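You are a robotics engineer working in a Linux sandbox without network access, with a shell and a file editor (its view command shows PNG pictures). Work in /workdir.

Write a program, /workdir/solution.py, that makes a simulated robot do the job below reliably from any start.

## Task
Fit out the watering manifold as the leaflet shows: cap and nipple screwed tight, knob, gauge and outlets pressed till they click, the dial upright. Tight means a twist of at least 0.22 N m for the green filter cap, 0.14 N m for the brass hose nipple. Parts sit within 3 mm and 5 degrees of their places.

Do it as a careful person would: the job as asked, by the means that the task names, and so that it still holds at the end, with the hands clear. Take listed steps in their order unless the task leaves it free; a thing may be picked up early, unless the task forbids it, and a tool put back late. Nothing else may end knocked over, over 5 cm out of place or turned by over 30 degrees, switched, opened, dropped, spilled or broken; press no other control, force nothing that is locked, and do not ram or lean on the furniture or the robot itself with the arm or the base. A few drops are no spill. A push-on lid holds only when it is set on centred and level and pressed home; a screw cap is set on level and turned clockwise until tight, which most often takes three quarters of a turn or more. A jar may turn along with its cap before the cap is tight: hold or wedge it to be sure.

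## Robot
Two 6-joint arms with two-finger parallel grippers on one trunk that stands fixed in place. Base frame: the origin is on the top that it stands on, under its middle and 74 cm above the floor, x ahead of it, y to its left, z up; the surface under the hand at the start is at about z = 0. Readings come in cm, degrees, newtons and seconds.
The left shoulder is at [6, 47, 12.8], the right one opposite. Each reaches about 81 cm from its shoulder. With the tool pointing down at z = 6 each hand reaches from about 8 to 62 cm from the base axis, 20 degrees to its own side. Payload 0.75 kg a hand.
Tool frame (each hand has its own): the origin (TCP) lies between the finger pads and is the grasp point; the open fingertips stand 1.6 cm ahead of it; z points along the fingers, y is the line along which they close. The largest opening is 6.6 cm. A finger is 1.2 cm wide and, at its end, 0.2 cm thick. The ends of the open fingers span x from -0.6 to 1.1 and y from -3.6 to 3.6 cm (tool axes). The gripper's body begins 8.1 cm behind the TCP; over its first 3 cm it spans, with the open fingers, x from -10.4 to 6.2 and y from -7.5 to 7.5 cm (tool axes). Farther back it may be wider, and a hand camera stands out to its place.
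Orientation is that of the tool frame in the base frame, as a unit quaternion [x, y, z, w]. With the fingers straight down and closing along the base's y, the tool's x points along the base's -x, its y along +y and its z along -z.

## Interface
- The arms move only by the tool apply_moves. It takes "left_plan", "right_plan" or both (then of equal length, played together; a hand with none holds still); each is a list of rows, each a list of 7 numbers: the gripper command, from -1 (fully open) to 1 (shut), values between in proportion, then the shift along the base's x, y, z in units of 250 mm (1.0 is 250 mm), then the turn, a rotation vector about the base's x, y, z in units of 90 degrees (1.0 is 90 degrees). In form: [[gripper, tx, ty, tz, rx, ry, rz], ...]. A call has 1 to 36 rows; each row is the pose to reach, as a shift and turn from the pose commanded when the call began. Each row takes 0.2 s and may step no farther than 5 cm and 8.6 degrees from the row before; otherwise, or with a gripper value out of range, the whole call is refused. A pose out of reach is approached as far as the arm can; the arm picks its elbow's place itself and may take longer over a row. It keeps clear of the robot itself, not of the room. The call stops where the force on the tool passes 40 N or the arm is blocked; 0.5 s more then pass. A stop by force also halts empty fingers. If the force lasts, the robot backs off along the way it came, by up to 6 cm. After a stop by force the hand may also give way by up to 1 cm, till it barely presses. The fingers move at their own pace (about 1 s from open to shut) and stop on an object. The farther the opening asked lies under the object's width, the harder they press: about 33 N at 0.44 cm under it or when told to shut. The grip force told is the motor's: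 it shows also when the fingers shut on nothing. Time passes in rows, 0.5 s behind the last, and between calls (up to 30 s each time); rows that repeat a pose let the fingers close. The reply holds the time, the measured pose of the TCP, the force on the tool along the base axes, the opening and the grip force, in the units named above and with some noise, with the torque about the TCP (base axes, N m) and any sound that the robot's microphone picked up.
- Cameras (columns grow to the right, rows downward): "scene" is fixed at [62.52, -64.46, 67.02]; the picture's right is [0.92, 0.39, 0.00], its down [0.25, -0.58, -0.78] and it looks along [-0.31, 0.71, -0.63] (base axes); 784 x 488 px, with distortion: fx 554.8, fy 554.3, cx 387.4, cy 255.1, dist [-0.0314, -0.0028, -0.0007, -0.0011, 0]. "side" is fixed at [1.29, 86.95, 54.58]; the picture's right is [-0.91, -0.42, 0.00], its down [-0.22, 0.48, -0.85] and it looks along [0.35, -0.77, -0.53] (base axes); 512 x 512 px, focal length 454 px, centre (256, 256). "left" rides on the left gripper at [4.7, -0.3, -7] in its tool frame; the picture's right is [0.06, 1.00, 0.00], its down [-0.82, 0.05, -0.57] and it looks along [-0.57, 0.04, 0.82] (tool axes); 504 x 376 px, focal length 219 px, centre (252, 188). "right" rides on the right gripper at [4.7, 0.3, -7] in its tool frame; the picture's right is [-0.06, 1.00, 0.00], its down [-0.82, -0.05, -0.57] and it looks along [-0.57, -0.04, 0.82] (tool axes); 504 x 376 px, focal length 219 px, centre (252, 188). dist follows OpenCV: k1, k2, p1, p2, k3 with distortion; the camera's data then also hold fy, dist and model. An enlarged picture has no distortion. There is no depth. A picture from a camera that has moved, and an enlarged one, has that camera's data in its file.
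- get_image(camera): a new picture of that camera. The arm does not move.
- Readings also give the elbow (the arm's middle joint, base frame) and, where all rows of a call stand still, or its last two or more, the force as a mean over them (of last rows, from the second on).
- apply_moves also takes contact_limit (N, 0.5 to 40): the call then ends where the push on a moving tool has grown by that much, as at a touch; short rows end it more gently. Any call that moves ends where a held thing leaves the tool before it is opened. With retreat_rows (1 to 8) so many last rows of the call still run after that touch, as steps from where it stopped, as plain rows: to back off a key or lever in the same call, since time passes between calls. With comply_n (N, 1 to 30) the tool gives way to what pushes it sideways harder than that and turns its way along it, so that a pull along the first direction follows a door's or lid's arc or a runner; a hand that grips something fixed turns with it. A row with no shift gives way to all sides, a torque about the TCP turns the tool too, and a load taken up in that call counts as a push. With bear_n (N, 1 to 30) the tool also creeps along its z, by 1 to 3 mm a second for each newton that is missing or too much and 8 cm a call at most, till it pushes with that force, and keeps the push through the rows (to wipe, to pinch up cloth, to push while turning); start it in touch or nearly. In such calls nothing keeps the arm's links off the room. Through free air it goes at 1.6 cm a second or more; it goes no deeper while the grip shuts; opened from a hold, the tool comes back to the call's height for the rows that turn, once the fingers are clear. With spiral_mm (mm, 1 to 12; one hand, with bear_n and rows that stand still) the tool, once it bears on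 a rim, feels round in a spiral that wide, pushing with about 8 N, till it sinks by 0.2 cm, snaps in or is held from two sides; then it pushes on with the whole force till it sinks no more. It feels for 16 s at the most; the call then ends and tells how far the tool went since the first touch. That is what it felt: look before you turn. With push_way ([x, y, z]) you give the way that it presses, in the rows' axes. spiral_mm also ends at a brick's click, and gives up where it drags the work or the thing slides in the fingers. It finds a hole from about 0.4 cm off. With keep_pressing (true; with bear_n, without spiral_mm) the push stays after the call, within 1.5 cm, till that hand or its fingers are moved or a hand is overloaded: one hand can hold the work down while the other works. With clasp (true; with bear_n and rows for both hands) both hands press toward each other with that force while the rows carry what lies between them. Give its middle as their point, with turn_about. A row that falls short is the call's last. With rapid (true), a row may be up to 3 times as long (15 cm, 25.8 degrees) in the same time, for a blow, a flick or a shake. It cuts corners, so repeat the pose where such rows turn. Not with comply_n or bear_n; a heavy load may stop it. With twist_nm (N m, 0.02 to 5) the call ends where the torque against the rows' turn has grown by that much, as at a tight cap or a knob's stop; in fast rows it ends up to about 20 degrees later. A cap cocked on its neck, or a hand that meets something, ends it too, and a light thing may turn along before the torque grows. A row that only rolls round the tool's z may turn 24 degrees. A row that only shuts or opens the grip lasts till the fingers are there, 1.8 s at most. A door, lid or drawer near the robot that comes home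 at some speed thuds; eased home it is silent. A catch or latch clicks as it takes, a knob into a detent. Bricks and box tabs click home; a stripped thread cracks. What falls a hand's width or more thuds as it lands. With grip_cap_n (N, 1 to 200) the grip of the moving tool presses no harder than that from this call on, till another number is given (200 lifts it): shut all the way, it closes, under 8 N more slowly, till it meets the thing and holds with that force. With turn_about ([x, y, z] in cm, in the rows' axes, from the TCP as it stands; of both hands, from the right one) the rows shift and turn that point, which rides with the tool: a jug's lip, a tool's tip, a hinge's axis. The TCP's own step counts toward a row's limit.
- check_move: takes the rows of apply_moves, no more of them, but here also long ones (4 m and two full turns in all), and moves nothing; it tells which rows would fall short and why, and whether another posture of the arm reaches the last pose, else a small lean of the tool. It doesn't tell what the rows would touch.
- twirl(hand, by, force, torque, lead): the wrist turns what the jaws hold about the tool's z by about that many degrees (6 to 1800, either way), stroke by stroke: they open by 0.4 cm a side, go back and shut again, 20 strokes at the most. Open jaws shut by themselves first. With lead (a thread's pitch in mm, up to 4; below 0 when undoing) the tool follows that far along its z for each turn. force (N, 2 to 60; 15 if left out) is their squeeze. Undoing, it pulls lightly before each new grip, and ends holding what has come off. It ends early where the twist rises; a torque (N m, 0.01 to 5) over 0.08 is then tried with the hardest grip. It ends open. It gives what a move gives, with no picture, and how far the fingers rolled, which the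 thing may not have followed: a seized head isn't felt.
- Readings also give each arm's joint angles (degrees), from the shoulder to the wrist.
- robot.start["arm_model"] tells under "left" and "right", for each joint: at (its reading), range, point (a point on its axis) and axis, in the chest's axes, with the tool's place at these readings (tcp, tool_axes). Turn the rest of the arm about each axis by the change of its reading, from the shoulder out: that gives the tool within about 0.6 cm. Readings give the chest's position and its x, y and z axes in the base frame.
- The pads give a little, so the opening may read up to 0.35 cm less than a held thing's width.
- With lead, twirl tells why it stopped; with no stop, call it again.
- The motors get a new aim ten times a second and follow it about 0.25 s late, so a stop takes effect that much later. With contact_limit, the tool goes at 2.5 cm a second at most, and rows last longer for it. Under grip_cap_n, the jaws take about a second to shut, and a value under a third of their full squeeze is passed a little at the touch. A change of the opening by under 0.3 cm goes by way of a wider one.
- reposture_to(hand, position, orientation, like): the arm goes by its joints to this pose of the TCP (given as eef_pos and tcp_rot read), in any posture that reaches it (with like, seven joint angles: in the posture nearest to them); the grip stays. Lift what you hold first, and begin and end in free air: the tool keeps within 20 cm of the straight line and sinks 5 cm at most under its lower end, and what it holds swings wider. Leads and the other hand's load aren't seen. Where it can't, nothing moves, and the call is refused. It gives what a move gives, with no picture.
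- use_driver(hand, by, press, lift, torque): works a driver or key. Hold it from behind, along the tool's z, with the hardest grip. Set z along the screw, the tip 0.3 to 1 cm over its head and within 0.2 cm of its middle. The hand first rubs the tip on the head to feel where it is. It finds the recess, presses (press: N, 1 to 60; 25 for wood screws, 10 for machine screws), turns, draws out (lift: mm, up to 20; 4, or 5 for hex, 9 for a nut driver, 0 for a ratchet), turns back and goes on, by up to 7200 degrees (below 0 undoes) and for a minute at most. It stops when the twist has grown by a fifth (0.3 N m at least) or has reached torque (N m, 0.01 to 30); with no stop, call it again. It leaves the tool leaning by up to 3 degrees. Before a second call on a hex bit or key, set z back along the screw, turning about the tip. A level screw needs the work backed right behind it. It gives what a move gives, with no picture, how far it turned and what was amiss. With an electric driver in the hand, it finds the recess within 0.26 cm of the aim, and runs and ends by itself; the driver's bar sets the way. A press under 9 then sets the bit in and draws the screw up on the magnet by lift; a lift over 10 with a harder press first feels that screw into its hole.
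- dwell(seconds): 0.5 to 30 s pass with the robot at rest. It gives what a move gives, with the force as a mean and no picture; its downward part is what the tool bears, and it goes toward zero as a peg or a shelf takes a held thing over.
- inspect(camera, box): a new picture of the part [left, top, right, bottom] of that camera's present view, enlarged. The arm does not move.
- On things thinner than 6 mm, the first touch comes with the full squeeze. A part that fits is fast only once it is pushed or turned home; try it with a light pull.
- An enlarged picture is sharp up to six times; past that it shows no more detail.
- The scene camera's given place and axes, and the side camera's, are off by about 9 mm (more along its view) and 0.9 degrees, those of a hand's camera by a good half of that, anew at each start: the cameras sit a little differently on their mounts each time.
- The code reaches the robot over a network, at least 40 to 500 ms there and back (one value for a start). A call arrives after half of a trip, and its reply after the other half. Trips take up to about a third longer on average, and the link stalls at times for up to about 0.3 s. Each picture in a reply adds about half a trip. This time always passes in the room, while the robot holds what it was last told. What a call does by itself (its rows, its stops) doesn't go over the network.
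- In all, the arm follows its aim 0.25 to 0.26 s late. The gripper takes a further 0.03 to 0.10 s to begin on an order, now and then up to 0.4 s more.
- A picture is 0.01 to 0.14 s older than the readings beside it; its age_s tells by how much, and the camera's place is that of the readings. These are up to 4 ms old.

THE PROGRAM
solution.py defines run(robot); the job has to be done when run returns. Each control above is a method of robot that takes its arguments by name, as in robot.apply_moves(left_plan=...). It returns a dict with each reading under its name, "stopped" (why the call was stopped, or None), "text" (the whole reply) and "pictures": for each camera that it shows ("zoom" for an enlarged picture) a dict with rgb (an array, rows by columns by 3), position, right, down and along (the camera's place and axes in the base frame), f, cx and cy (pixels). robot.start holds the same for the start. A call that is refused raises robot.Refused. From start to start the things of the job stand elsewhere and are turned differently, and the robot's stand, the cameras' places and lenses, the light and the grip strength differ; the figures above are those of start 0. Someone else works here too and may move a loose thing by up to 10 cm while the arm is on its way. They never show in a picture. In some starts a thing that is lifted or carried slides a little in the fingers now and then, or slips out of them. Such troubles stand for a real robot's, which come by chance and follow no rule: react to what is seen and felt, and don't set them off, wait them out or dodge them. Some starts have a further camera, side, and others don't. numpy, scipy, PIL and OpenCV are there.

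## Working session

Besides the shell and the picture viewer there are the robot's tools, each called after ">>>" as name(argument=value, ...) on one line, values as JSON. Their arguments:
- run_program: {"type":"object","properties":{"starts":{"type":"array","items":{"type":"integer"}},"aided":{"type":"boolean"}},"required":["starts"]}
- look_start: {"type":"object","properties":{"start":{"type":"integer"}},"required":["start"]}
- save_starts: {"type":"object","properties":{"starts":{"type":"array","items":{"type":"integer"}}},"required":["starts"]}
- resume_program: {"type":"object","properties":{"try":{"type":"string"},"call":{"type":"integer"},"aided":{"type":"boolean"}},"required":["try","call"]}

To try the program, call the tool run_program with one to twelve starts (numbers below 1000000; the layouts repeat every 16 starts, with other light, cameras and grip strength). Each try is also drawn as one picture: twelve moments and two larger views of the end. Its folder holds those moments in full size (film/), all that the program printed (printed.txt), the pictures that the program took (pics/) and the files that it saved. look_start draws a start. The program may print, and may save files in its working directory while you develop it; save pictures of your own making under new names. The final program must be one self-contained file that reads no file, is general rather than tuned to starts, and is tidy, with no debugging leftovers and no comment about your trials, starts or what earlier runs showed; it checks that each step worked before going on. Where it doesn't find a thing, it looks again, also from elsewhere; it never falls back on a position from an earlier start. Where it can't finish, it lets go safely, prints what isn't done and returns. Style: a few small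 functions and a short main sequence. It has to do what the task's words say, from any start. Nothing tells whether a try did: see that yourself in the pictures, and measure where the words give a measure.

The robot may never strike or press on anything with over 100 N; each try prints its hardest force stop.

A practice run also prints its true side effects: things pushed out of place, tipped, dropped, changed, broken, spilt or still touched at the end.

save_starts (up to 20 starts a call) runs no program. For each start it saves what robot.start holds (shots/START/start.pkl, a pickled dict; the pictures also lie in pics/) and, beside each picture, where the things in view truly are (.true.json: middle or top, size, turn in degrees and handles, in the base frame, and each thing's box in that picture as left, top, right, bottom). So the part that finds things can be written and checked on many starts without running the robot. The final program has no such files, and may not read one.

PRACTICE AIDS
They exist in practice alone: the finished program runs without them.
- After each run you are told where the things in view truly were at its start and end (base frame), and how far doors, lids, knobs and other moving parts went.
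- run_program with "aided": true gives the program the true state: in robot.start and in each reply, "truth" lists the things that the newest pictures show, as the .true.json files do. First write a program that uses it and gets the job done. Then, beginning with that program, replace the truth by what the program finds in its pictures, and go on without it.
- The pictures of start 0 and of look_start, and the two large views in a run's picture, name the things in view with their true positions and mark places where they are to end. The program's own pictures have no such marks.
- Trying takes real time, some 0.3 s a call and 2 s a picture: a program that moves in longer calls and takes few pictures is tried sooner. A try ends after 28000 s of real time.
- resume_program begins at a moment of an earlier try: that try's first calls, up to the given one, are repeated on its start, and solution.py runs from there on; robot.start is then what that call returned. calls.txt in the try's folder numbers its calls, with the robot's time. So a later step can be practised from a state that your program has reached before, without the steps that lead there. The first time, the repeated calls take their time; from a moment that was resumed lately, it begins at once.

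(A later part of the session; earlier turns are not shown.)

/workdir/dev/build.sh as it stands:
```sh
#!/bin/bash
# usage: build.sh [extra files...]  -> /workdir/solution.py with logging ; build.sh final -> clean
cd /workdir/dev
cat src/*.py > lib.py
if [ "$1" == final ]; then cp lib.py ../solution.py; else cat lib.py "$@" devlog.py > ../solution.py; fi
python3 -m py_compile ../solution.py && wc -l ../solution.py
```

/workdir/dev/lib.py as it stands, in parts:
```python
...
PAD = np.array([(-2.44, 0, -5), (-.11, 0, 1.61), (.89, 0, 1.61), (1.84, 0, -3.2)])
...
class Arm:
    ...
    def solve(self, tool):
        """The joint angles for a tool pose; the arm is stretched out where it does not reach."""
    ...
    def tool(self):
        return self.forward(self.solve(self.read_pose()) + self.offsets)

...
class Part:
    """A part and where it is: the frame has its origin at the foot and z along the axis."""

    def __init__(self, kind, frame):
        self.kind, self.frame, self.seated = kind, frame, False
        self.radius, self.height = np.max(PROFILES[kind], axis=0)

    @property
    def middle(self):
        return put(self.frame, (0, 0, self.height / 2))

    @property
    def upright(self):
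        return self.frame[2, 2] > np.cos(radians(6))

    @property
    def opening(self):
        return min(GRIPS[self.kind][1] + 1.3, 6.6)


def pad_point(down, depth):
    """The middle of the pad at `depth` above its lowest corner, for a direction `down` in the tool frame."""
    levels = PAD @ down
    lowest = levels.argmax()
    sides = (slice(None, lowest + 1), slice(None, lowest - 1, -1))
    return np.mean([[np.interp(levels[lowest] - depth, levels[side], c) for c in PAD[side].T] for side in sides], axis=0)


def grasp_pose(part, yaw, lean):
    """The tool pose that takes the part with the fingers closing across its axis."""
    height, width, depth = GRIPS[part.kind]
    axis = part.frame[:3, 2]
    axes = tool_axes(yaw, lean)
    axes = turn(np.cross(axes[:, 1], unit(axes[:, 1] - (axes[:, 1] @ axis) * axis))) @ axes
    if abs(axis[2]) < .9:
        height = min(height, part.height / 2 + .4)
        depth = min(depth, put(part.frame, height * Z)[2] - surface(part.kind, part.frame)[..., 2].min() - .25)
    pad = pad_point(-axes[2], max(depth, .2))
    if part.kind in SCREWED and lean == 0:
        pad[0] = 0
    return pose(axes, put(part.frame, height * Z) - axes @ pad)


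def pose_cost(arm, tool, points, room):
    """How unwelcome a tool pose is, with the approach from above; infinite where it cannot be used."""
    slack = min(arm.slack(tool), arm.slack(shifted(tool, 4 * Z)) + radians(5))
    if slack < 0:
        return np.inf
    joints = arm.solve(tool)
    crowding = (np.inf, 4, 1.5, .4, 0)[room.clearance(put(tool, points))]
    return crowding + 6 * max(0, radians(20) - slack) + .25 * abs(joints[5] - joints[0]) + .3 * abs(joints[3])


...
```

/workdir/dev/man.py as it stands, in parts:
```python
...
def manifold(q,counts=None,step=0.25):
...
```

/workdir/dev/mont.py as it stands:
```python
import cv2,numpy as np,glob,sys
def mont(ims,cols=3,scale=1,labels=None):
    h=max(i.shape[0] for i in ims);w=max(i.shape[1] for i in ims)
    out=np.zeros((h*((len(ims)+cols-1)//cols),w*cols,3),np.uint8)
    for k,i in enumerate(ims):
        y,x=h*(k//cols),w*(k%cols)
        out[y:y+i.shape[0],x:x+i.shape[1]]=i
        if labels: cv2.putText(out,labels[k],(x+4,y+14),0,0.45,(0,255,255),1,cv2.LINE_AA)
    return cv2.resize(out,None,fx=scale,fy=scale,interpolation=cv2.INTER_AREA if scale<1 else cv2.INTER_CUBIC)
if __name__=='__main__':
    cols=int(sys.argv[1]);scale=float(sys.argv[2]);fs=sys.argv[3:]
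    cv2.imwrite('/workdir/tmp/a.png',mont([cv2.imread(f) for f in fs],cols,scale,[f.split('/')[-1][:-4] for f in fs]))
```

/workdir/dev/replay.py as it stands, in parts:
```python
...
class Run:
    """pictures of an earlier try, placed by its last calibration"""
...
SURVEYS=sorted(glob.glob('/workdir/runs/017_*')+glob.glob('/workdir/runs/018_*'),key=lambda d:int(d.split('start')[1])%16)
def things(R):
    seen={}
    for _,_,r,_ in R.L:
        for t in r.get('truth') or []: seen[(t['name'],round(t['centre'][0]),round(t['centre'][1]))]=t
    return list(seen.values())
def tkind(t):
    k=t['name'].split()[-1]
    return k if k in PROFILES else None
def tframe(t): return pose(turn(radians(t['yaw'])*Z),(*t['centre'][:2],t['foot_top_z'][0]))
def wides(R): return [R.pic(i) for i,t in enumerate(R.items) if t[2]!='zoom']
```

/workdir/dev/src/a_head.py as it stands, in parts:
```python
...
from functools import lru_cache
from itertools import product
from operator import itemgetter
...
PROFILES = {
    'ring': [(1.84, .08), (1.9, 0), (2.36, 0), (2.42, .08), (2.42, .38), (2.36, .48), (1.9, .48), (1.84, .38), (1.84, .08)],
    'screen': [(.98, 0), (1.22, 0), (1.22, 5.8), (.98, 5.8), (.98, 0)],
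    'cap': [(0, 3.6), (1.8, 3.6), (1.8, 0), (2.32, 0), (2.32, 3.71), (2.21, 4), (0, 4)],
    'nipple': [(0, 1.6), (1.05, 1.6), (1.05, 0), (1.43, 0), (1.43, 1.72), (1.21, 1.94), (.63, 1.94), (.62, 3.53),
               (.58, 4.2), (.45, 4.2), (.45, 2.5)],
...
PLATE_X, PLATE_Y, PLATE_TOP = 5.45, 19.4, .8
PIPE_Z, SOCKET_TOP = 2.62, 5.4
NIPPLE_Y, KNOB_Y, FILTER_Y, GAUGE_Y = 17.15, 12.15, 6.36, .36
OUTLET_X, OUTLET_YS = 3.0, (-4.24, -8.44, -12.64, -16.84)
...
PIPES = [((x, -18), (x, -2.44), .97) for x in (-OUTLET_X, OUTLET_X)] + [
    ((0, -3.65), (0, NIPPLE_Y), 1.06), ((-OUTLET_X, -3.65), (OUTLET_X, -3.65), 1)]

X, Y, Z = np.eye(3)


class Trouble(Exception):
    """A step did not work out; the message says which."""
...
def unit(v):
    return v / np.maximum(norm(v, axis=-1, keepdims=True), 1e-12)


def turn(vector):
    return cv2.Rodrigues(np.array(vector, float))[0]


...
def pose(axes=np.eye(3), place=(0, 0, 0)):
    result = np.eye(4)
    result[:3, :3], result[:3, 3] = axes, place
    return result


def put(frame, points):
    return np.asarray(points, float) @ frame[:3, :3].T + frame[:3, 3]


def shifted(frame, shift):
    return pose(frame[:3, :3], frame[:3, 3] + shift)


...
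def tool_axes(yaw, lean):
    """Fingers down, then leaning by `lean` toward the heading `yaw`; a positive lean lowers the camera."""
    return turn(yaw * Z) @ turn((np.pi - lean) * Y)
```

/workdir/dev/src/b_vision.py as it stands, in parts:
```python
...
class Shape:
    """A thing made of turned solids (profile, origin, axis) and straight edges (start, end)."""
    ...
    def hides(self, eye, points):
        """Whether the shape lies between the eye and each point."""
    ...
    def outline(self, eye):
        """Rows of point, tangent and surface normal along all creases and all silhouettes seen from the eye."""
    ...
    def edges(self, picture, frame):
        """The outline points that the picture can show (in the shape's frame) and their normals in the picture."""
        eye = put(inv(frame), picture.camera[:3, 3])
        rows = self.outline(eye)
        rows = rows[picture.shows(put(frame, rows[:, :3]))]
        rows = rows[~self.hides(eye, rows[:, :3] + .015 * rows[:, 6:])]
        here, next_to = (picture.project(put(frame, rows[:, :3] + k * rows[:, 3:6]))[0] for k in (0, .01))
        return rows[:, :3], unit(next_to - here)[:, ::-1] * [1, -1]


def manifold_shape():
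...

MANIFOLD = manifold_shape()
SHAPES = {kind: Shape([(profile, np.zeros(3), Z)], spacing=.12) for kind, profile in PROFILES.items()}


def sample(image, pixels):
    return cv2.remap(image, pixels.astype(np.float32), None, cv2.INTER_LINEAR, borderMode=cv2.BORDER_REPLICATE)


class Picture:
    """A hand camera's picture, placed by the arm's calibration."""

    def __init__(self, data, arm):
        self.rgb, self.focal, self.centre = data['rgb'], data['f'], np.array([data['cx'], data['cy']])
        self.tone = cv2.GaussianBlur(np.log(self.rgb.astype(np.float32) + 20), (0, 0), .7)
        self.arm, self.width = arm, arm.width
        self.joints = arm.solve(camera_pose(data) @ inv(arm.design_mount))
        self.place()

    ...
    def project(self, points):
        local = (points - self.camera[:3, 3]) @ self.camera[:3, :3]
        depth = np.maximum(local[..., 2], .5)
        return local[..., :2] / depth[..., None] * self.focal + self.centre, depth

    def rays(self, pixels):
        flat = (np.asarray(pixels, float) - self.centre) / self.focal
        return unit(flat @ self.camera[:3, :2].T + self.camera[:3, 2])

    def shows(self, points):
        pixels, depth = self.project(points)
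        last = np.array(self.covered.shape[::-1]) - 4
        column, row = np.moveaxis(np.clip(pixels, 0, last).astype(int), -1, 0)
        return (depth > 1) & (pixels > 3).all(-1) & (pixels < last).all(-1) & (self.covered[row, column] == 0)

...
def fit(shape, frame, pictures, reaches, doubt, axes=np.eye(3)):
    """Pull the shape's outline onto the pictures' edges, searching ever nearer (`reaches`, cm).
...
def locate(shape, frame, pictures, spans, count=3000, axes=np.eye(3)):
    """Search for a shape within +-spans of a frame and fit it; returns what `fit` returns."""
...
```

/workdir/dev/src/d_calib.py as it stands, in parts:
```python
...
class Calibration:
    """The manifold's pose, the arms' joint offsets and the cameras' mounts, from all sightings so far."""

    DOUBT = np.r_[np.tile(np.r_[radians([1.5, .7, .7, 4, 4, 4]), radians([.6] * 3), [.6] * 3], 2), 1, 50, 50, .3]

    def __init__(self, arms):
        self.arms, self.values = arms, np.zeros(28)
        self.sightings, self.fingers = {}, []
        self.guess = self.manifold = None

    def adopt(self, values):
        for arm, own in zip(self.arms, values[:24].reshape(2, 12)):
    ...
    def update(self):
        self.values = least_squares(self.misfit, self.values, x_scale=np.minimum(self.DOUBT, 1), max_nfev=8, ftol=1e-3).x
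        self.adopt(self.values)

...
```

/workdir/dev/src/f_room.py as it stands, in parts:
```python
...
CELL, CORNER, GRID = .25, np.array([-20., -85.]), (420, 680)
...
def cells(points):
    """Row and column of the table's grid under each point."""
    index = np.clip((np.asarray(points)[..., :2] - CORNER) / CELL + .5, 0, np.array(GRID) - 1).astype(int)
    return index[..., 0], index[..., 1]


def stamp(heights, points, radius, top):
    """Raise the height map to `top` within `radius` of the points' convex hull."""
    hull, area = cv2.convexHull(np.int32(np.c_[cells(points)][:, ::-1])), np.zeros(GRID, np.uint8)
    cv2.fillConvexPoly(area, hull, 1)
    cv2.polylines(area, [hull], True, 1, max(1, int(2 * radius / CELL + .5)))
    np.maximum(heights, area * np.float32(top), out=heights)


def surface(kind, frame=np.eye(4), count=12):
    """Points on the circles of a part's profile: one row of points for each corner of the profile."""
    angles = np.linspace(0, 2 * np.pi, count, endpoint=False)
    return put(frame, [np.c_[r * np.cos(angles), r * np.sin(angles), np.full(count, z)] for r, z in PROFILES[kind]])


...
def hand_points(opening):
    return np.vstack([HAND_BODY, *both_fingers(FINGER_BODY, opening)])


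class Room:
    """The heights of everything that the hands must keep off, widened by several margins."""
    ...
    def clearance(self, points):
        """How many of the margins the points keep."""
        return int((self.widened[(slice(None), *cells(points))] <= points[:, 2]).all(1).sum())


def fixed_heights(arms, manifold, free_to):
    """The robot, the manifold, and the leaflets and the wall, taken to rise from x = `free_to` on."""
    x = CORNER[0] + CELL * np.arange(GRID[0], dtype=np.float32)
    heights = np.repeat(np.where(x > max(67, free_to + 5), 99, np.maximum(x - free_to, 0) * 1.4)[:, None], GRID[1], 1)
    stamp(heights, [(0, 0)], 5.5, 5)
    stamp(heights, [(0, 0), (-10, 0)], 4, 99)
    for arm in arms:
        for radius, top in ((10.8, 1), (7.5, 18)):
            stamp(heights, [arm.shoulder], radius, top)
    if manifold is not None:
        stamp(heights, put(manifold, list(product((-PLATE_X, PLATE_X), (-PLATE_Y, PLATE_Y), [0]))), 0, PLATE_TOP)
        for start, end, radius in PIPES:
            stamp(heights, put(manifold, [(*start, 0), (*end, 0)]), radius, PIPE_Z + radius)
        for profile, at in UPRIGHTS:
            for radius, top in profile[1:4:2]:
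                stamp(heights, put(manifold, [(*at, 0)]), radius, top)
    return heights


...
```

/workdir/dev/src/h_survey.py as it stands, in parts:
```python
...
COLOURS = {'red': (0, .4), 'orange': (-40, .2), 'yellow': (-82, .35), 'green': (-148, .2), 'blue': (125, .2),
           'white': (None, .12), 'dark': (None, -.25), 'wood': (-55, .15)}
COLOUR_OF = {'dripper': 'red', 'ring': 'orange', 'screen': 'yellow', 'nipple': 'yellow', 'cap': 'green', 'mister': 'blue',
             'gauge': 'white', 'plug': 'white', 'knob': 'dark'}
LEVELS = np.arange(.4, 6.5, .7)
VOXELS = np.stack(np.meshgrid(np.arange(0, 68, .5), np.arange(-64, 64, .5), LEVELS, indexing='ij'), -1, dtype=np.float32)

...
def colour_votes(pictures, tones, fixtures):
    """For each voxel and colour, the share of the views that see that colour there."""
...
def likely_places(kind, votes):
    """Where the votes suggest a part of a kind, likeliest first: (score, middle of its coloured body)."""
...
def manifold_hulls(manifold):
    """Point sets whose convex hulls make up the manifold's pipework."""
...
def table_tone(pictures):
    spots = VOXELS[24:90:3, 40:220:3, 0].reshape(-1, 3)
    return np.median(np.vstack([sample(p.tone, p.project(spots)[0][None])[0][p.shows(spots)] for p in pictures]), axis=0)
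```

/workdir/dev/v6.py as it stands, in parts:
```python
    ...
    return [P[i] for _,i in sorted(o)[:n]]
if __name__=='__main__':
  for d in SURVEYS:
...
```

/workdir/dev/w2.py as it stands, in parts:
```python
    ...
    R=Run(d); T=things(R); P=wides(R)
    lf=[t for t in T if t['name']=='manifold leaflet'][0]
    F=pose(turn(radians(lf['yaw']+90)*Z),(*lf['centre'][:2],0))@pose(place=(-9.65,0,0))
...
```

```bash
cd /workdir/dev; cp -r src src_old; grep -h snap ../runs/0{08,09,10,11}_*/say.txt | cut -d' ' -f1 | sort | uniq -c
python3 - <<'EOF'
import re
p='src/a_head.py'; s=open(p).read()
s=s.replace("""X, Y, Z = np.eye(3)
""","""BLOCK_TOP = 1.8
LEAFLET_HALF, LEAFLET_DEPTH, LEAFLET_TOP, LEAFLET_TO_WALL = 21, 15.3, 26.5, 19.5

# The leaflet's steps: a part, where its foot ends up in the manifold's frame, and the height of the socket's mouth.
FILTER_STEPS = [('ring', (0, FILTER_Y, 5.2), 6.93), ('screen', (0, FILTER_Y, 3), 6.93), ('cap', (0, FILTER_Y, 5.7), 6.93)]
OUTLETS = {'plug': [(1, 1), (-1, 2)], 'dripper': [(-1, 0), (-1, 1), (-1, 3)], 'mister': [(1, 0), (1, 2), (1, 3)]}
STEPS = FILTER_STEPS + [
    ('nipple', (0, NIPPLE_Y, 4.6), 5.8), ('knob', (0, KNOB_Y, 4.2), SOCKET_TOP), ('gauge', (0, GAUGE_Y, 4.2), SOCKET_TOP)
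] + [(kind, (side * OUTLET_X, OUTLET_YS[row], 4.2), SOCKET_TOP) for kind in OUTLETS for side, row in OUTLETS[kind]]
TIGHT = {'cap': .22, 'nipple': .14}  # N m
LAID_IN = ('ring', 'screen')

X, Y, Z = np.eye(3)
""").replace("((-OUTLET_X, -3.65), (OUTLET_X, -3.65), 1)]\n\nBLOCK","((-OUTLET_X, -3.65), (OUTLET_X, -3.65), 1)]\nBLOCK").replace("from itertools import product","from itertools import combinations, product")
open(p,'w').write(s)

p='src/b_vision.py'; s=open(p).read()
s=s.replace("""        eye = put(inv(frame), picture.camera[:3, 3])
        rows = self.outline(eye)
        rows = rows[picture.shows(put(frame, rows[:, :3]))]
        rows = rows[~self.hides(eye, rows[:, :3] + .015 * rows[:, 6:])]
""","""        eye = picture.camera[:3, 3]
        rows = self.outline(put(inv(frame), eye))
        rows = rows[picture.shows(put(frame, rows[:, :3]))]
        for shape, place in [(self, frame)] + picture.blockers:
            rows = rows[~shape.hides(put(inv(place), eye), put(inv(place) @ frame, rows[:, :3] + .015 * rows[:, 6:]))]
""")
s=s.replace("""MANIFOLD = manifold_shape()
""","""MANIFOLD = manifold_shape()
LEAFLET_CORNERS = [(0, -LEAFLET_HALF, .2), (0, LEAFLET_HALF, .2), (LEAFLET_DEPTH, LEAFLET_HALF, LEAFLET_TOP),
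                   (LEAFLET_DEPTH, -LEAFLET_HALF, LEAFLET_TOP)]
LEAFLET = Shape([], [(LEAFLET_CORNERS[i - 1], LEAFLET_CORNERS[i]) for i in range(4)], .5)
""")
s=s.replace("""        self.arm, self.width = arm, arm.width
""","""        self.arm, self.width, self.blockers = arm, arm.width, []
""")
s=s.replace('''    """A hand camera's picture, placed by the arm's calibration."""''','''    """A hand camera's picture, placed by the arm's calibration. `blockers` are known (shape, frame) in its view."""''')
s=s.replace("""    def rays(self, pixels):
        flat = (np.asarray(pixels, float) - self.centre) / self.focal
        return unit(flat @ self.camera[:3, :2].T + self.camera[:3, 2])

""","")
open(p,'w').write(s)

p='src/d_calib.py'; s=open(p).read()
s=s.replace("1, 50, 50, .3]","1, 50, 50, .02]")
open(p,'w').write(s)

p='src/f_room.py'; s=open(p).read()
a=s.index("def fixed_heights"); b=s.index("    stamp(heights, [(0, 0)], 5.5, 5)")
s=s[:a]+'''def fixed_heights(arms, manifold, leaflets):
    """The robot, the manifold, the leaflets, the wall behind them, and the neighbours' things at both ends."""
    x, y = np.float32(CORNER[:, None, None] + CELL * np.indices(GRID))
    heights = np.where(x > min(leaflet[0, 3] for leaflet in leaflets) + LEAFLET_TO_WALL - 1, 99, 10 * (abs(y) > 60))
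    for leaflet in leaflets:
        behind, beside = np.moveaxis(put(inv(leaflet), np.dstack([x, y, 0 * x]))[..., :2], 2, 0)
        slope = np.minimum((behind + 1) / LEAFLET_DEPTH, 1) * LEAFLET_TOP
        heights = np.maximum(heights, slope * (abs(beside) < LEAFLET_HALF + .7), dtype=np.float32)
'''+s[b:]
open(p,'w').write(s)
EOF
cat > src/g_plan.py <<'EOF'
# ---------------------------------------------------------------- choosing grasps

# For each part: the height of the grip point, the width there, and how far the fingertips reach below it.
GRIPS = {'ring': (.5, 4.6, .2), 'screen': (5.05, 2.42, .7), 'cap': (2.8, 4.7, 1.4), 'nipple': (1.1, 2.86, .65),
         'knob': (2.55, 3, .55), 'gauge': (3, 4, .65), 'plug': (2.45, 1.6, .55), 'dripper': (2.4, 1.9, .5),
         'mister': (5.7, 1.54, .8)}
YAWS = radians(np.arange(0, 360, 15))
LEANS = radians([-35, -25, -12, 0, 10, 20, 30, 40, 46, 52])


class Part:
    """A part and where it is: the frame has its origin at the foot and z along the axis."""

    def __init__(self, kind, frame):
        self.kind, self.frame, self.shape, self.seated = kind, frame, SHAPES[kind], False
        self.radius, self.height = np.max(PROFILES[kind], axis=0)
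        self.width = GRIPS[kind][1]

    @property
    def middle(self):
        return put(self.frame, self.height / 2 * Z)

    @property
    def points(self):
        return surface(self.kind, self.frame)

    @property
    def upright(self):
        return self.frame[2, 2] > np.cos(radians(6))

    def is_on(self, seat):
        return self.upright and norm((self.frame - seat)[:2, 3]) < .5 and abs(self.frame[2, 3] - seat[2, 3] - .3) < .7


def pad_point(down, depth):
    """The middle of the pad at `depth` above its lowest corner, for a direction `down` in the tool frame."""
    levels = PAD @ down
    lowest = levels.argmax()
    sides = (slice(None, lowest + 1), slice(None, lowest - 1, -1))
    return np.mean([[np.interp(levels[lowest] - depth, levels[side], c) for c in PAD[side].T] for side in sides], axis=0)


def grasp_pose(part, yaw, lean):
    """The tool pose that takes the part with the fingers closing across its axis."""
    height, _, depth = GRIPS[part.kind]
    axis = part.frame[:3, 2]
    axes = tool_axes(yaw, lean)
    axes = turn(np.cross(axes[:, 1], unit(axes[:, 1] - (axes[:, 1] @ axis) * axis))) @ axes
    if abs(axis[2]) < .8 and part.kind != 'ring':
        depth = min(depth + .3, put(part.frame, height * Z)[2] - part.points[:, 2].min() - .25)
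    pad = pad_point(-axes[2], max(depth, .2))
    if part.kind in TIGHT and lean == 0:
        pad[0] = 0
    return pose(axes, put(part.frame, height * Z) - axes @ pad)


def pose_cost(arm, tool, points, room):
    """How unwelcome a tool pose is, with the approach from above; infinite where it cannot be used."""
    slack = min(arm.slack(tool), arm.slack(shifted(tool, 4 * Z)) + radians(5)) if tool[2, 2] < -.5 else -1
    if slack < 0:
        return np.inf
    joints = arm.solve(tool)
    crowding = (np.inf, 4, 1.5, .4, 0)[room.clearance(put(tool, points))]
    posture = 6 * max(0, radians(20) - slack) + .25 * abs(joints[5] - joints[0]) + .3 * abs(joints[3])
    return crowding + posture + 4 * (np.arcsin(-tool[2, 0]) - radians(8)) ** 2


def picks(arms, part, room, leans=LEANS):
    """The usable grasps of a part where it lies, cheapest first: (cost, arm, yaw, lean)."""
    axis, points = part.frame[:3, 2], hand_points(min(part.width + 1.3, 6.6))
    yaws = YAWS if abs(axis[2]) > .98 else np.arctan2(axis[1], axis[0]) + np.array([0, np.pi])
    found = [(pose_cost(arm, grasp_pose(part, yaw, lean), points, room), arm, yaw, lean)
             for arm, yaw, lean in product(arms, yaws, leans)]
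    return sorted((grasp for grasp in found if grasp[0] < np.inf), key=itemgetter(0))


def best_goal(arm, part, held, goals, room):
    """Of the (cost, frame) that `goals` lists for a part held like this, the cheapest with the hand's cost added."""
    points, to_tool, best = hand_points(part.width + .8), inv(held), (np.inf, None)
    for cost, goal in goals(held):
        if cost < best[0]:
            best = min(best, (cost + pose_cost(arm, goal @ to_tool, points, room), goal), key=itemgetter(0))
    return best


def best_grasp(part, grasps, goals, room):
    """The grasp (arm, yaw, lean) that brings the part to one of the goals most cheaply, or None."""
    least, best, tried = np.inf, None, set()
    for cost, arm, yaw, lean in grasps:
        held = inv(grasp_pose(part, yaw, lean)) @ part.frame
        alike = arm, lean, yaw * (part.kind == 'gauge' or not part.upright)
        if alike not in tried and cost < least:
            tried.add(alike)
            cost += best_goal(arm, part, held, goals, room)[0]
            if cost < least:
                least, best = cost, (arm, yaw, lean)
    return best


def seat_goals(part, seat):
    """The part on its seat, turned any way; but the gauge with its dial upright."""
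    return lambda held: [(0, seat @ pose(turn(yaw * Z))) for yaw in (YAWS[:1] if part.kind == 'gauge' else YAWS)]


def rest_goals(part, room, taker):
    """The part on a free spot that both arms reach: upright if it can be, else lying with its head toward `taker`."""
    free = cv2.distanceTransform(np.uint8(room.heights == 0), cv2.DIST_L2, 3) * CELL
    spots = [np.array([x, y, 0.]) for x in range(13, 25) for y in range(-14, 15)]
    spot = max(spots, key=lambda spot: min(free[cells(spot)], 8) - .1 * norm(spot - (19, 4 * taker.side, 0)))
    tilts = {0: 8 * (part.kind == 'mister'), 90: 6, -90: 6}
    if part.kind in TIGHT or part.kind == 'ring':
        tilts.update({10: 1, -10: 1, 20: 2.5, -20: 2.5})

    def goals(held):
        square = turn(np.arctan2(held[1, 0], held[1, 1]) * Z)
        for (tilt, cost), yaw in product(tilts.items(), YAWS):
            frame = pose(turn(yaw * Z) @ turn(radians(tilt) * Y) @ square)
            points = surface(part.kind, frame)
            place = spot - np.r_[points[:, :2].mean(0), points[:, 2].min()]
            yield cost + 3 * (abs(tilt) == 90) * (1 - frame[1, 2] * taker.side), shifted(frame, place)
    return goals


EOF
python3 - <<'EOF'
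p='/workdir/dev/src/f_room.py'; s=open(p).read()
s=s.replace('''    """Points on the circles of a part's profile: one row of points for each corner of the profile."""''','''    """Points on the circles of a part's profile."""''')
s=s.replace("return put(frame, [np.c_[r * np.cos(angles), r * np.sin(angles), np.full(count, z)] for r, z in PROFILES[kind]])","return put(frame, [(r * x, r * y, z) for r, z in PROFILES[kind] for x, y in zip(np.cos(angles), np.sin(angles))])")
s=s.replace("count=12):","count=16):")
open(p,'w').write(s)
EOF
./build.sh x5.py
cat > w3.py <<'EOF'
from replay import *
import sys
def world(R,T):
    lf=[t for t in T if t['name']=='manifold leaflet'][0]['centre']
    L=[pose(place=(lf[0]-9.65,lf[1],0)),pose(place=(lf[0]-9.65,-66,0))]
    base=fixed_heights(R.arms,R.cal.manifold@pose(place=(0,0,-R.cal.manifold[2,3])),L)
    for t in T:
        if not tkind(t) and 'leaflet' not in t['name']:
            c=put(pose(turn(radians(t['yaw'])*Z),(*t['centre'][:2],0)),list(product((-t['size'][0]/2,t['size'][0]/2),(-t['size'][1]/2,t['size'][1]/2),[0])))
            stamp(base,c,.3,t['size'][2])
    return base
def room(base,parts,without):
    h=base.copy()
    for p in parts:
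        if p is not without: stamp(h,p.points,0,p.points[:,2].max())
    return Room(h)
if __name__=='__main__':
  for d in SURVEYS:
    R=Run(d); T=things(R); base=world(R,T); t0=time.time()
    M=R.cal.manifold@pose(place=(0,0,-R.cal.manifold[2,3]))
    parts=[Part(tkind(t),tframe(t)) for t in T if tkind(t)]
    out=[]
    for kind,at,mouth in STEPS:
        seat=M@pose(place=at)
        C=[p for p in parts if p.kind==kind and not p.seated]
        G=[(p,picks(R.arms,p,room(base,parts,p),[0] if kind in TIGHT or kind=='ring' else LEANS)) for p in C]
        p,g=max(G,key=lambda e:e[1][0][0] if e[1] else -1); rm=room(base,parts,p)
        b=best_grasp(p,g,seat_goals(p,seat),rm)
        if b:
            held=inv(grasp_pose(p,*b[1:]))@p.frame
            c1=[x[0] for x in g if x[1:]==b][0]; c2=best_goal(b[0],p,held,seat_goals(p,seat),rm)[0]
            if c1>1.4 or c2>2.2: out.append('%s %s %.1f+%.1f l%d'%(kind,b[0].name[0],c1,c2,np.degrees(b[2]).round()))
        else:
            g=picks(R.arms,p,rm); b=best_grasp(p,g,rest_goals(p,rm,R.arms[int(seat[1,3]<0)]),rm)
            out.append('%s RELAY(%d grasps, %s)'%(kind,len(g),b and (b[0].name,np.degrees(b[2]).round())))
        p.frame=seat;p.seated=True
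    print(int(d[-2:])%16,'; '.join(out),round(time.time()-t0),flush=True)
EOF
python3 w3.py
```

```text
      1 24
      1 4
     40 8
      7 spiral
977 ../solution.py
0 ring l 1.6+1.6 l0; dripper l 4.4+0.4 l20 10
1 dripper r 1.6+0.2 l10 11
2 ring RELAY(49 grasps, ('left', np.float64(10.0))); nipple RELAY(0 grasps, None) 12
3 nipple RELAY(69 grasps, ('right', np.float64(20.0))) 12
4 nipple RELAY(45 grasps, ('left', np.float64(-12.0))); knob l 1.8+0.7 l20 12
5  12
6 gauge l 6.8+5.8 l20 12
7 nipple RELAY(47 grasps, ('right', np.float64(20.0))); dripper RELAY(0 grasps, None) 12
8 dripper r 1.6+0.2 l0 12
9 gauge l 2.3+2.2 l-25 12
10 screen l 2.4+0.6 l-12; nipple RELAY(0 grasps, None); dripper r 1.6+0.2 l10 12
11  10
12  11
13 dripper RELAY(0 grasps, None) 12
14 screen l 2.3+0.6 l-12 11
15 dripper l 2.2+0.4 l20 12grep: ../runs/008_*/say.txt: No such file or directory
```

```bash
cd /workdir/dev; python3 - <<'EOF'
p='src/f_room.py'; s=open(p).read()
s=s.replace("""    heights = np.where(x > min(leaflet[0, 3] for leaflet in leaflets) + LEAFLET_TO_WALL - 1, 99, 10 * (abs(y) > 60))
""","""    wall = min(leaflet[0, 3] for leaflet in leaflets) + LEAFLET_TO_WALL - 1
    heights = np.select([x > wall, y > 61, y < -56], [99, 9, 10])
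""").replace("heights = np.maximum(heights, slope * (abs(beside) < LEAFLET_HALF + .7), dtype=np.float32)","heights = np.float32(np.maximum(heights, slope * (abs(beside) < LEAFLET_HALF + .7)))")
open(p,'w').write(s)
p='src/g_plan.py'; s=open(p).read()
s=s.replace('''    """The grasp (arm, yaw, lean) that brings the part to one of the goals most cheaply, or None."""''','''    """The least cost of bringing the part to one of the goals, and the grasp (arm, yaw, lean) that does it."""''').replace("""                least, best = cost, (arm, yaw, lean)
    return best
""","""                least, best = cost, (arm, yaw, lean)
    return least, best
""")
open(p,'w').write(s)
EOF
cat > w4.py <<'EOF'
from replay import *
for d in SURVEYS:
    R=Run(d); T=things(R)
    print(int(d[-2:])%16,'; '.join('%s %s y%d'%(t['name'],np.round(t['centre'][:2]).astype(int).tolist(),t['yaw']) for t in T if not tkind(t) and 'block' not in t['name']))
EOF
python3 w4.py | cut -c1-330; cat v3.py v2.py
```

```text
0 eye nut [26, -48] y0; dark slat [33, -46] y-92; manifold leaflet [64, 16] y-90; eye nut [26, -42] y0; orange seedling pot [26, 82] y90; dark slat [38, -45] y-89; slat basket floor [36, -65] y-90; dark slat [43, -46] y-91; dark slat [49, -45] y-88
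1 eye nut [26, -46] y0; eye nut [26, -54] y0; manifold leaflet [64, 4] y-90; orange seedling pot [26, 77] y90; dark slat [33, -50] y-92; dark slat [43, -50] y-91; dark slat [49, -50] y-88
2 dark slat [33, -46] y-92; eye nut [26, -42] y0; eye nut [26, -48] y0; manifold leaflet [63, 12] y-90; dark slat [38, -45] y-89; slat basket floor [36, -65] y-90; dark slat [43, -46] y-91; dark slat [49, -45] y-88
3 grey pot rack [34, 76] y-90; dark slat [28, -56] y-92; dark slat [33, -55] y-89; manifold leaflet [58, -1] y-93; orange seedling pot [20, 72] y90; eye nut [22, -52] y0; dark slat [44, -55] y-88; dark slat [38, -56] y-91
4 eye nut [26, -46] y0; eye nut [26, -54] y0; manifold leaflet [64, -3] y-91; dark slat [33, -50] y-92; dark slat [43, -50] y-91; dark slat [49, -50] y-88
5 manifold leaflet [64, 14] y-90; eye nut [26, -44] y0; slat basket floor [36, -60] y-90; eye nut [26, -36] y0; dark slat [33, -40] y-92; dark slat [43, -40] y-91; dark slat [49, -40] y-88
6 manifold leaflet [64, 4] y-89; eye nut [26, -52] y0; dark slat [33, -56] y-92; orange seedling pot [26, 72] y90; blue seedling pot [16, 72] y170; eye nut [26, -58] y0; dark slat [43, -56] y-91; dark slat [49, -55] y-88
7 eye nut [26, -52] y0; dark slat [33, -56] y-92; orange seedling pot [26, 72] y90; manifold leaflet [64, -1] y-88; eye nut [26, -58] y0; dark slat [49, -55] y-88; dark slat [43, -56] y-91
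8 manifold leaflet [62, -3] y-89; eye nut [26, -52] y0; dark slat [33, -56] y-92; orange seedling pot [26, 72] y90; eye nut [26, -58] y0; dark slat [43, -56] y-91; dark slat [49, -55] y-88
9 dark slat [28, -50] y-92; dark slat [33, -50] y-89; manifold leaflet [59, 4] y-86; eye nut [22, -46] y0; dark slat [38, -50] y-91; dark slat [44, -50] y-88
10 manifold leaflet [58, -5] y-91; eye nut [22, -56] y0; dark slat [33, -60] y-89; orange seedling pot [20, 67] y90; grey pot rack [34, 71] y-90; dark slat [28, -60] y-92; dark slat [44, -60] y-88; dark slat [38, -60] y-91
11 manifold leaflet [59, -7] y-90; eye nut [22, -56] y0; dark slat [33, -60] y-89; grey pot rack [34, 71] y-90; blue seedling pot [12, 67] y170; orange seedling pot [20, 67] y90; dark slat [28, -60] y-92; dark slat [44, -60] y-88
12 manifold leaflet [60, 4] y-89; dark slat [28, -50] y-92; dark slat [33, -50] y-89; eye nut [22, -46] y0; dark slat [38, -50] y-91; dark slat [44, -50] y-88
13 manifold leaflet [62, 10] y-92; eye nut [26, -48] y0; dark slat [33, -46] y-92; eye nut [26, -42] y0; slat basket floor [36, -65] y-90; dark slat [43, -46] y-91; dark slat [49, -45] y-88
14 manifold leaflet [58, 7] y-91; dark slat [28, -50] y-92; dark slat [33, -50] y-89; orange seedling pot [20, 77] y90; eye nut [22, -46] y0; dark slat [38, -50] y-91; dark slat [44, -50] y-88
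15 eye nut [26, -44] y0; slat basket floor [36, -60] y-90; manifold leaflet [64, 14] y-90; eye nut [26, -36] y0; dark slat [33, -40] y-92; dark slat [43, -40] y-91; dark slat [49, -40] y-88
from replay import *
D=[]
for d in SURVEYS[::3]:
    R=Run(d); T=things(R); P=wides(R)
    t=[t for t in T if t['name']=='manifold leaflet'][0]
    D.append(([P[i] for i in (0,1,8,9,15,16,23,24)],pose(turn(radians(t['yaw']+90)*Z),(t['centre'][0]-9.4,t['centre'][1],0))))
for z0,tx,tz in product((0,.3),(15,15.3,15.8,16.2,16.6),(25.5,26,26.5)):
    c=[(0,-21,z0),(0,21,z0),(tx,21,tz),(tx,-21,tz)]
    S=Shape([],[(c[i-1],c[i]) for i in range(4)],.5)
    print(z0,tx,tz,np.mean([fit(S,W,ps,(1.5,1.2,1,.7,.4,.2),(1e-3,1e-3,.1,3,3,1e-3))[1] for ps,W in D]).round(2),end=' | ')
from replay import *
import sys
PALETTE = {'table': (0, 0, 0), 'wood': (.1, .27, -.18), 'brown': (-.3, .4, -.05), 'dark': (-.55, .07, .11), 'grey': (0, .08, .09), 'white': (.5, .08, .07),
           'orange': (-.05, .55, -.24), 'yellow': (-.3, .24, -.68), 'green': (-.15, -.3, -.17), 'red': (-.25, .76, .05), 'blue': (-.4, -.13, .34)}
SH=np.uint8([(120,160,120),(200,170,120),(120,70,40),(30,30,30),(128,128,128),(255,255,255),(255,128,0),(255,255,0),(0,200,0),(255,0,0),(0,0,255),(80,0,80)])
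def refs(R,P):
    g=np.array([(x,y,0) for x in np.arange(12,46,1.) for y in np.arange(-40,45,1.)])
    for arm in R.arms:
        arm.table=np.median(np.vstack([sample(p.tone,p.project(g[p.shows(g)])[0][None])[0] for p in P if p.arm is arm]),0)
def labels(p):
    f=(p.tone-p.arm.table)@np.float32([[1/3,1,0],[1/3,-1,-1],[1/3,0,1]])
    l=np.argmin([(((f-c)*[.2,1,1])**2).sum(2) for c in PALETTE.values()],0)
    return np.where(p.covered,len(PALETTE),l).astype(np.uint8)
if __name__=='__main__':
    ims=[]
    for s,idx in (('017_start27',(6,9,21,26)),('017_start40',(6,9,21,26)),('018_start15',(6,9,21,26))):
        R=Run(s);P=wides(R);refs(R,P)
        ims+=[P[i].rgb[...,::-1] for i in idx]+[SH[labels(P[i])][...,::-1] for i in idx]
    show(ims,4,.85)
```

```bash
cd /workdir/dev; sed -i 's/y > 61, y < -56/y > 61, y < -53/' src/f_room.py
python3 - <<'EOF'
p='src/h_survey.py'; s=open(p).read()
s=s.rstrip('\n')+'''


def nearest_views(pictures, place):
    """The five nearest pictures that show a place from above."""
    around = place + np.array([(2, 2, 0), (-2, 2, 0), (2, -2, 0), (-2, -2, 0), (0, 0, 2)])
    views = [p for p in pictures if p.shows(around).all() and unit(p.camera[:3, 3] - place)[2] > .5]
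    return sorted(views, key=lambda picture: norm(picture.camera[:3, 3] - place))[:5]


def candidates(kind, votes, pictures, allowed):
    """The parts of a kind that the pictures suggest, taken as upright, each with a score for colour and outline."""
    places = []
    for score, place in likely_places(kind, votes):
        if allowed(place) and all(norm((place - other)[:2]) > 1.5 for _, other in places):
            places.append((score, place))
    for score, place in places[:30 if kind == 'plug' else 8]:
        views = nearest_views(pictures, place)
        fits = [fit(SHAPES[kind], pose(place=(*place[:2], z)), views, (.5, .35, .2, .15), (.001, .001, .001, .5, .5, .15))
                for z in SUPPORTS]
        frame, share, _ = max(fits, key=itemgetter(1))
        yield share + score * (1 if COLOURS[COLOUR_OF[kind]][0] is not None else .3), Part(kind, frame), score, share  #dev


def recognise(part, pictures):
    """Fit a part to close pictures: as it was thought to lie, or else with its axis any way. Returns the share."""
    def attempt(axes, swing):
        start = pose(axes, part.middle - axes[:, 2] * part.height / 2)
        return locate(part.shape, start, pictures, (swing,) * 3 + (1.5, 1.5, 1.2), 2000)[:2]

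    found = [attempt(part.frame[:3, :3] @ turn(flip * X), .04) for flip in (0, np.pi)]
    if max(share for _, share in found) < .7:
        found += [attempt(turn(2.4 * k * Z) @ turn(np.arccos(1 - (k + .5) / 30) * Y), .22) for k in range(60)]
    frame, share, _ = fit(part.shape, max(found, key=itemgetter(1))[0], pictures, (.15, .1, .05, .05), (.1,) * 3 + (.3,) * 3)
    if part.kind in LAID_IN and frame[2, 2] < 0:
        frame = frame @ pose(turn(np.pi * X), part.height * Z)
    part.frame = frame
    return share


DIAL = np.array([(x, y, 3.9) for x, y in product(np.arange(-1.8, 1.8, .04), repeat=2) if np.hypot(x, y) < 1.75])


def dial_turn(picture, frame):
    """The turn about a gauge's axis that points the frame's x to the top of the dial, told by its green and red arcs."""
    tone = sample(picture.tone, picture.project(put(frame, DIAL))[0][None])[0]
    redness = tone[:, 0] - tone[:, 1] - np.median(tone[:, 0] - tone[:, 1])
    green, red = redness < np.percentile(redness, 5) / 2, redness > np.percentile(redness, 97.5) / 2
    x, y, _ = DIAL[green].mean(0) - DIAL[red].mean(0)
    say('dial', np.hypot(x, y), np.degrees(np.arctan2(y, x)) - 39.3)  #dev
    if not abs(np.hypot(x, y) - 1.97) < .3:
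        raise Trouble('the dial could not be read')
    return pose(turn((np.arctan2(y, x) - radians(39.3)) * Z))


'''
s=s.replace("LEVELS = np.arange(.4, 6.5, .7)\n","SUPPORTS = np.array([0, PLATE_TOP, BLOCK_TOP])\nLEVELS = np.arange(.4, 6.5, .7)\n")
open(p,'w').write(s)
EOF
cat > devhead.py <<'EOF'
def say(*a):
    print(*a, file=open('say.txt', 'a'))
EOF
./build.sh x5.py
cat > w5.py <<'EOF'
from replay import *
from w3 import world
import sys
out=[]
for d in SURVEYS[int(sys.argv[1])::2]:
    R=Run(d); T=things(R); P=wides(R); t0=time.time()
    P=P[6:15]+P[21:30]
    tones={a:table_tone([p for p in P if p.arm is a]) for a in R.arms}
    V=colour_votes(P,tones,manifold_hulls(R.cal.manifold))
    lf=[t for t in T if t['name']=='manifold leaflet'][0]['centre']
    free=fixed_heights(R.arms,None,[pose(place=(lf[0]-9.65,lf[1],0)),pose(place=(lf[0]-9.65,-66,0))])
    s=''
    for k in COLOUR_OF:
        tt=[t for t in T if tkind(t)==k]; tr=[];fa=[]
        for q,p,sc,sh in candidates(k,V[COLOUR_OF[k]],P,lambda pl:free[cells(pl)]<.5):
            t=min(T,key=lambda t:norm(t['centre'][:2]-p.middle[:2])); dist=norm(t['centre'][:2]-p.middle[:2])
            ok=tkind(t)==k and dist<2
            out.append((d[-2:],k,ok,sc,sh,t['name'] if dist<3 else '',t.get('tilt'),p.frame[:3,3],dist))
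            (tr if ok else fa).append((q,sc,sh))
        f=max(fa,default=(0,0,0))
        s+=' %s %s [%.2f/%.2f]'%(k[:3],' '.join('%.2f/%.2f'%t[1:] for t in tr)+' MISS'*(len(tr)<len(tt)),*f[1:])
    print(int(d[-2:])%16,s.replace('0.','.'),round(time.time()-t0),flush=True)
pickle.dump(out,open(f'/workdir/tmp/cand{sys.argv[1]}.pkl','wb'))
EOF
python3 w5.py 0 > ../tmp/o0 & python3 w5.py 1 > ../tmp/o1; wait; cat ../tmp/o0 ../tmp/o1
```

```text
1031 ../solution.py
0  dri .86/.73 .85/.72 .85/.69 [.06/.39] rin .82/.68 [.29/.25] scr .71/.68 [.73/.28] nip .70/.52 [.67/.41] cap .54/.70 [.00/.00] mis .58/.65 .55/.69 .48/.68 [.00/.00] gau .57/.70 [.58/.28] plu .84/.77 .74/.81 [.73/.46] kno .44/.37 [.13/.37] 24
2  dri .88/.60 .81/.57 .75/.61 [.00/.00] rin .69/.71 [.27/.24] scr .82/.57 [.83/.26] nip .79/.39 [.78/.33] cap .60/.68 [.00/.00] mis .53/.55 .49/.48 .38/.47 [.00/.00] gau .66/.61 [.60/.30] plu .82/.69 .78/.65 [.76/.52] kno .62/.71 [.21/.32] 24
4  dri .85/.58 .83/.55 .79/.55 [.06/.50] rin .60/.45 [.30/.29] scr .69/.46 [.68/.33] nip .63/.37 [.66/.32] cap .56/.37 [.00/.00] mis .53/.53 .50/.59 .46/.57 [.00/.00] gau .64/.51 [.56/.31] plu .78/.60 .72/.68 [.68/.44] kno .38/.43 [.42/.35] 22
6  dri .90/.65 .84/.67 .78/.57 [.00/.00] rin .86/.63 [.29/.28] scr .77/.50 [.85/.30] nip .80/.48 [.71/.31] cap .52/.59 [.00/.00] mis .55/.54 .47/.61 .42/.56 [.00/.00] gau .67/.52 [.56/.31] plu .84/.77 .75/.80 [.69/.40] kno .47/.61 [.30/.40] 22
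8  dri .88/.66 .80/.65 .76/.63 [.00/.00] rin .79/.68 [.24/.28] scr .72/.46 [.80/.41] nip .76/.53 [.65/.30] cap .33/.77 [.00/.00] mis .47/.53 .47/.55 .29/.59 [.00/.00] gau .75/.75 [.53/.33] plu .86/.75 .80/.62 [.53/.52] kno .51/.57 [.16/.40] 21
10  dri .86/.56 .80/.55 .76/.56 [.00/.00] rin .86/.74 [.24/.32] scr .74/.51 [.66/.27] nip .65/.36 [.69/.33] cap .56/.68 [.00/.00] mis .47/.46 .37/.47 .32/.50 [.00/.00] gau .64/.65 [.57/.30] plu .79/.64 .75/.76 [.74/.39] kno .39/.35 [.23/.36] 20
12  dri .89/.71 .88/.74 .82/.70 [.05/.38] rin .69/.53 [.35/.30] scr .77/.48 [.77/.22] nip .74/.53 [.71/.32] cap .53/.62 [.00/.00] mis .54/.75 .51/.66 .48/.74 [.00/.00] gau .70/.55 [.63/.25] plu .84/.86 .76/.64 [.76/.44] kno .33/.49 [.14/.44] 18
14  dri .89/.74 .88/.72 .81/.69 [.00/.00] rin .81/.66 [.29/.27] scr .72/.57 [.75/.26] nip .71/.63 [.67/.30] cap .54/.68 [.00/.00] mis .60/.65 .57/.66 .51/.64 [.00/.00] gau .77/.66 [.67/.26] plu .81/.71 .80/.79 [.77/.40] kno .43/.58 [.21/.38] 20
1  dri .81/.65 .80/.64 .79/.60 [.00/.00] rin .79/.69 [.26/.28] scr .77/.51 [.83/.30] nip .79/.59 [.67/.31] cap .62/.73 [.00/.00] mis .49/.52 .46/.49 .43/.52 [.00/.00] gau .62/.63 [.60/.31] plu .85/.76 .83/.78 [.78/.44] kno .55/.61 [.11/.38] 26
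3  dri .89/.70 .85/.66 .82/.59 [.06/.36] rin .84/.65 [.23/.32] scr .77/.55 [.85/.36] nip .83/.57 [.71/.32] cap .47/.67 [.00/.00] mis .57/.55 .55/.56 .50/.67 [.00/.00] gau .59/.60 [.57/.31] plu .70/.71 .68/.69 [.74/.43] kno .54/.72 [.25/.39] 22
5  dri .90/.64 .85/.55 .82/.62 [.00/.00] rin .84/.64 [.26/.25] scr .81/.53 [.72/.22] nip .69/.50 [.75/.28] cap .42/.20 [.00/.00] mis .60/.52 .51/.53 .44/.49 [.00/.00] gau .66/.63 [.51/.31] plu .76/.81 .75/.69 [.75/.40] kno .40/.31 [.17/.35] 25
7  dri .81/.55 .79/.54 .76/.44 [.00/.00] rin .74/.49 [.26/.30] scr .80/.47 [.77/.30] nip .73/.48 [.74/.33] cap .58/.46 [.00/.00] mis .54/.59 .53/.47 .36/.58 [.00/.00] gau .62/.47 [.53/.31] plu .87/.62 .82/.49 [.73/.44] kno .64/.49 [.14/.36] 22
9  dri .89/.74 .86/.71 .85/.72 [.05/.30] rin .75/.73 [.29/.30] scr .84/.62 [.80/.28] nip .75/.59 [.78/.37] cap .61/.66 [.00/.00] mis .56/.71 .52/.71 .50/.71 [.00/.00] gau .56/.59 [.65/.31] plu .78/.70 .68/.79 [.58/.49] kno .59/.55 [.12/.37] 21
11  dri .87/.40 .83/.59 .60/.49 [.00/.00] rin .41/.48 .10/.22 [.08/.25] scr .70/.50 [.82/.26] nip .77/.46 [.66/.30] cap .37/.51 [.00/.00] mis .68/.55 .60/.57 .59/.57 [.00/.00] gau .52/.49 [.55/.34] plu .64/.57 .47/.60 [.62/.43] kno .61/.56 [.27/.34] 19
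13  dri .89/.58 .83/.62 .82/.56 [.00/.00] rin .85/.63 [.25/.28] scr .79/.44 [.64/.34] nip .61/.51 [.74/.31] cap .40/.35 [.00/.00] mis .65/.55 .61/.52 .42/.52 [.00/.00] gau .64/.56 [.62/.27] plu .85/.77 .83/.82 [.76/.51] kno .53/.60 [.19/.33] 20
15  dri .85/.63 .77/.70 .75/.65 [.00/.00] rin .70/.65 [.24/.29] scr .85/.48 [.76/.33] nip .68/.58 [.78/.32] cap .43/.72 [.00/.00] mis .64/.54 .45/.57 .44/.53 [.00/.00] gau .72/.68 [.57/.28] plu .80/.80 .50/.70 [.69/.38] kno .28/.59 [.20/.37] 22
```

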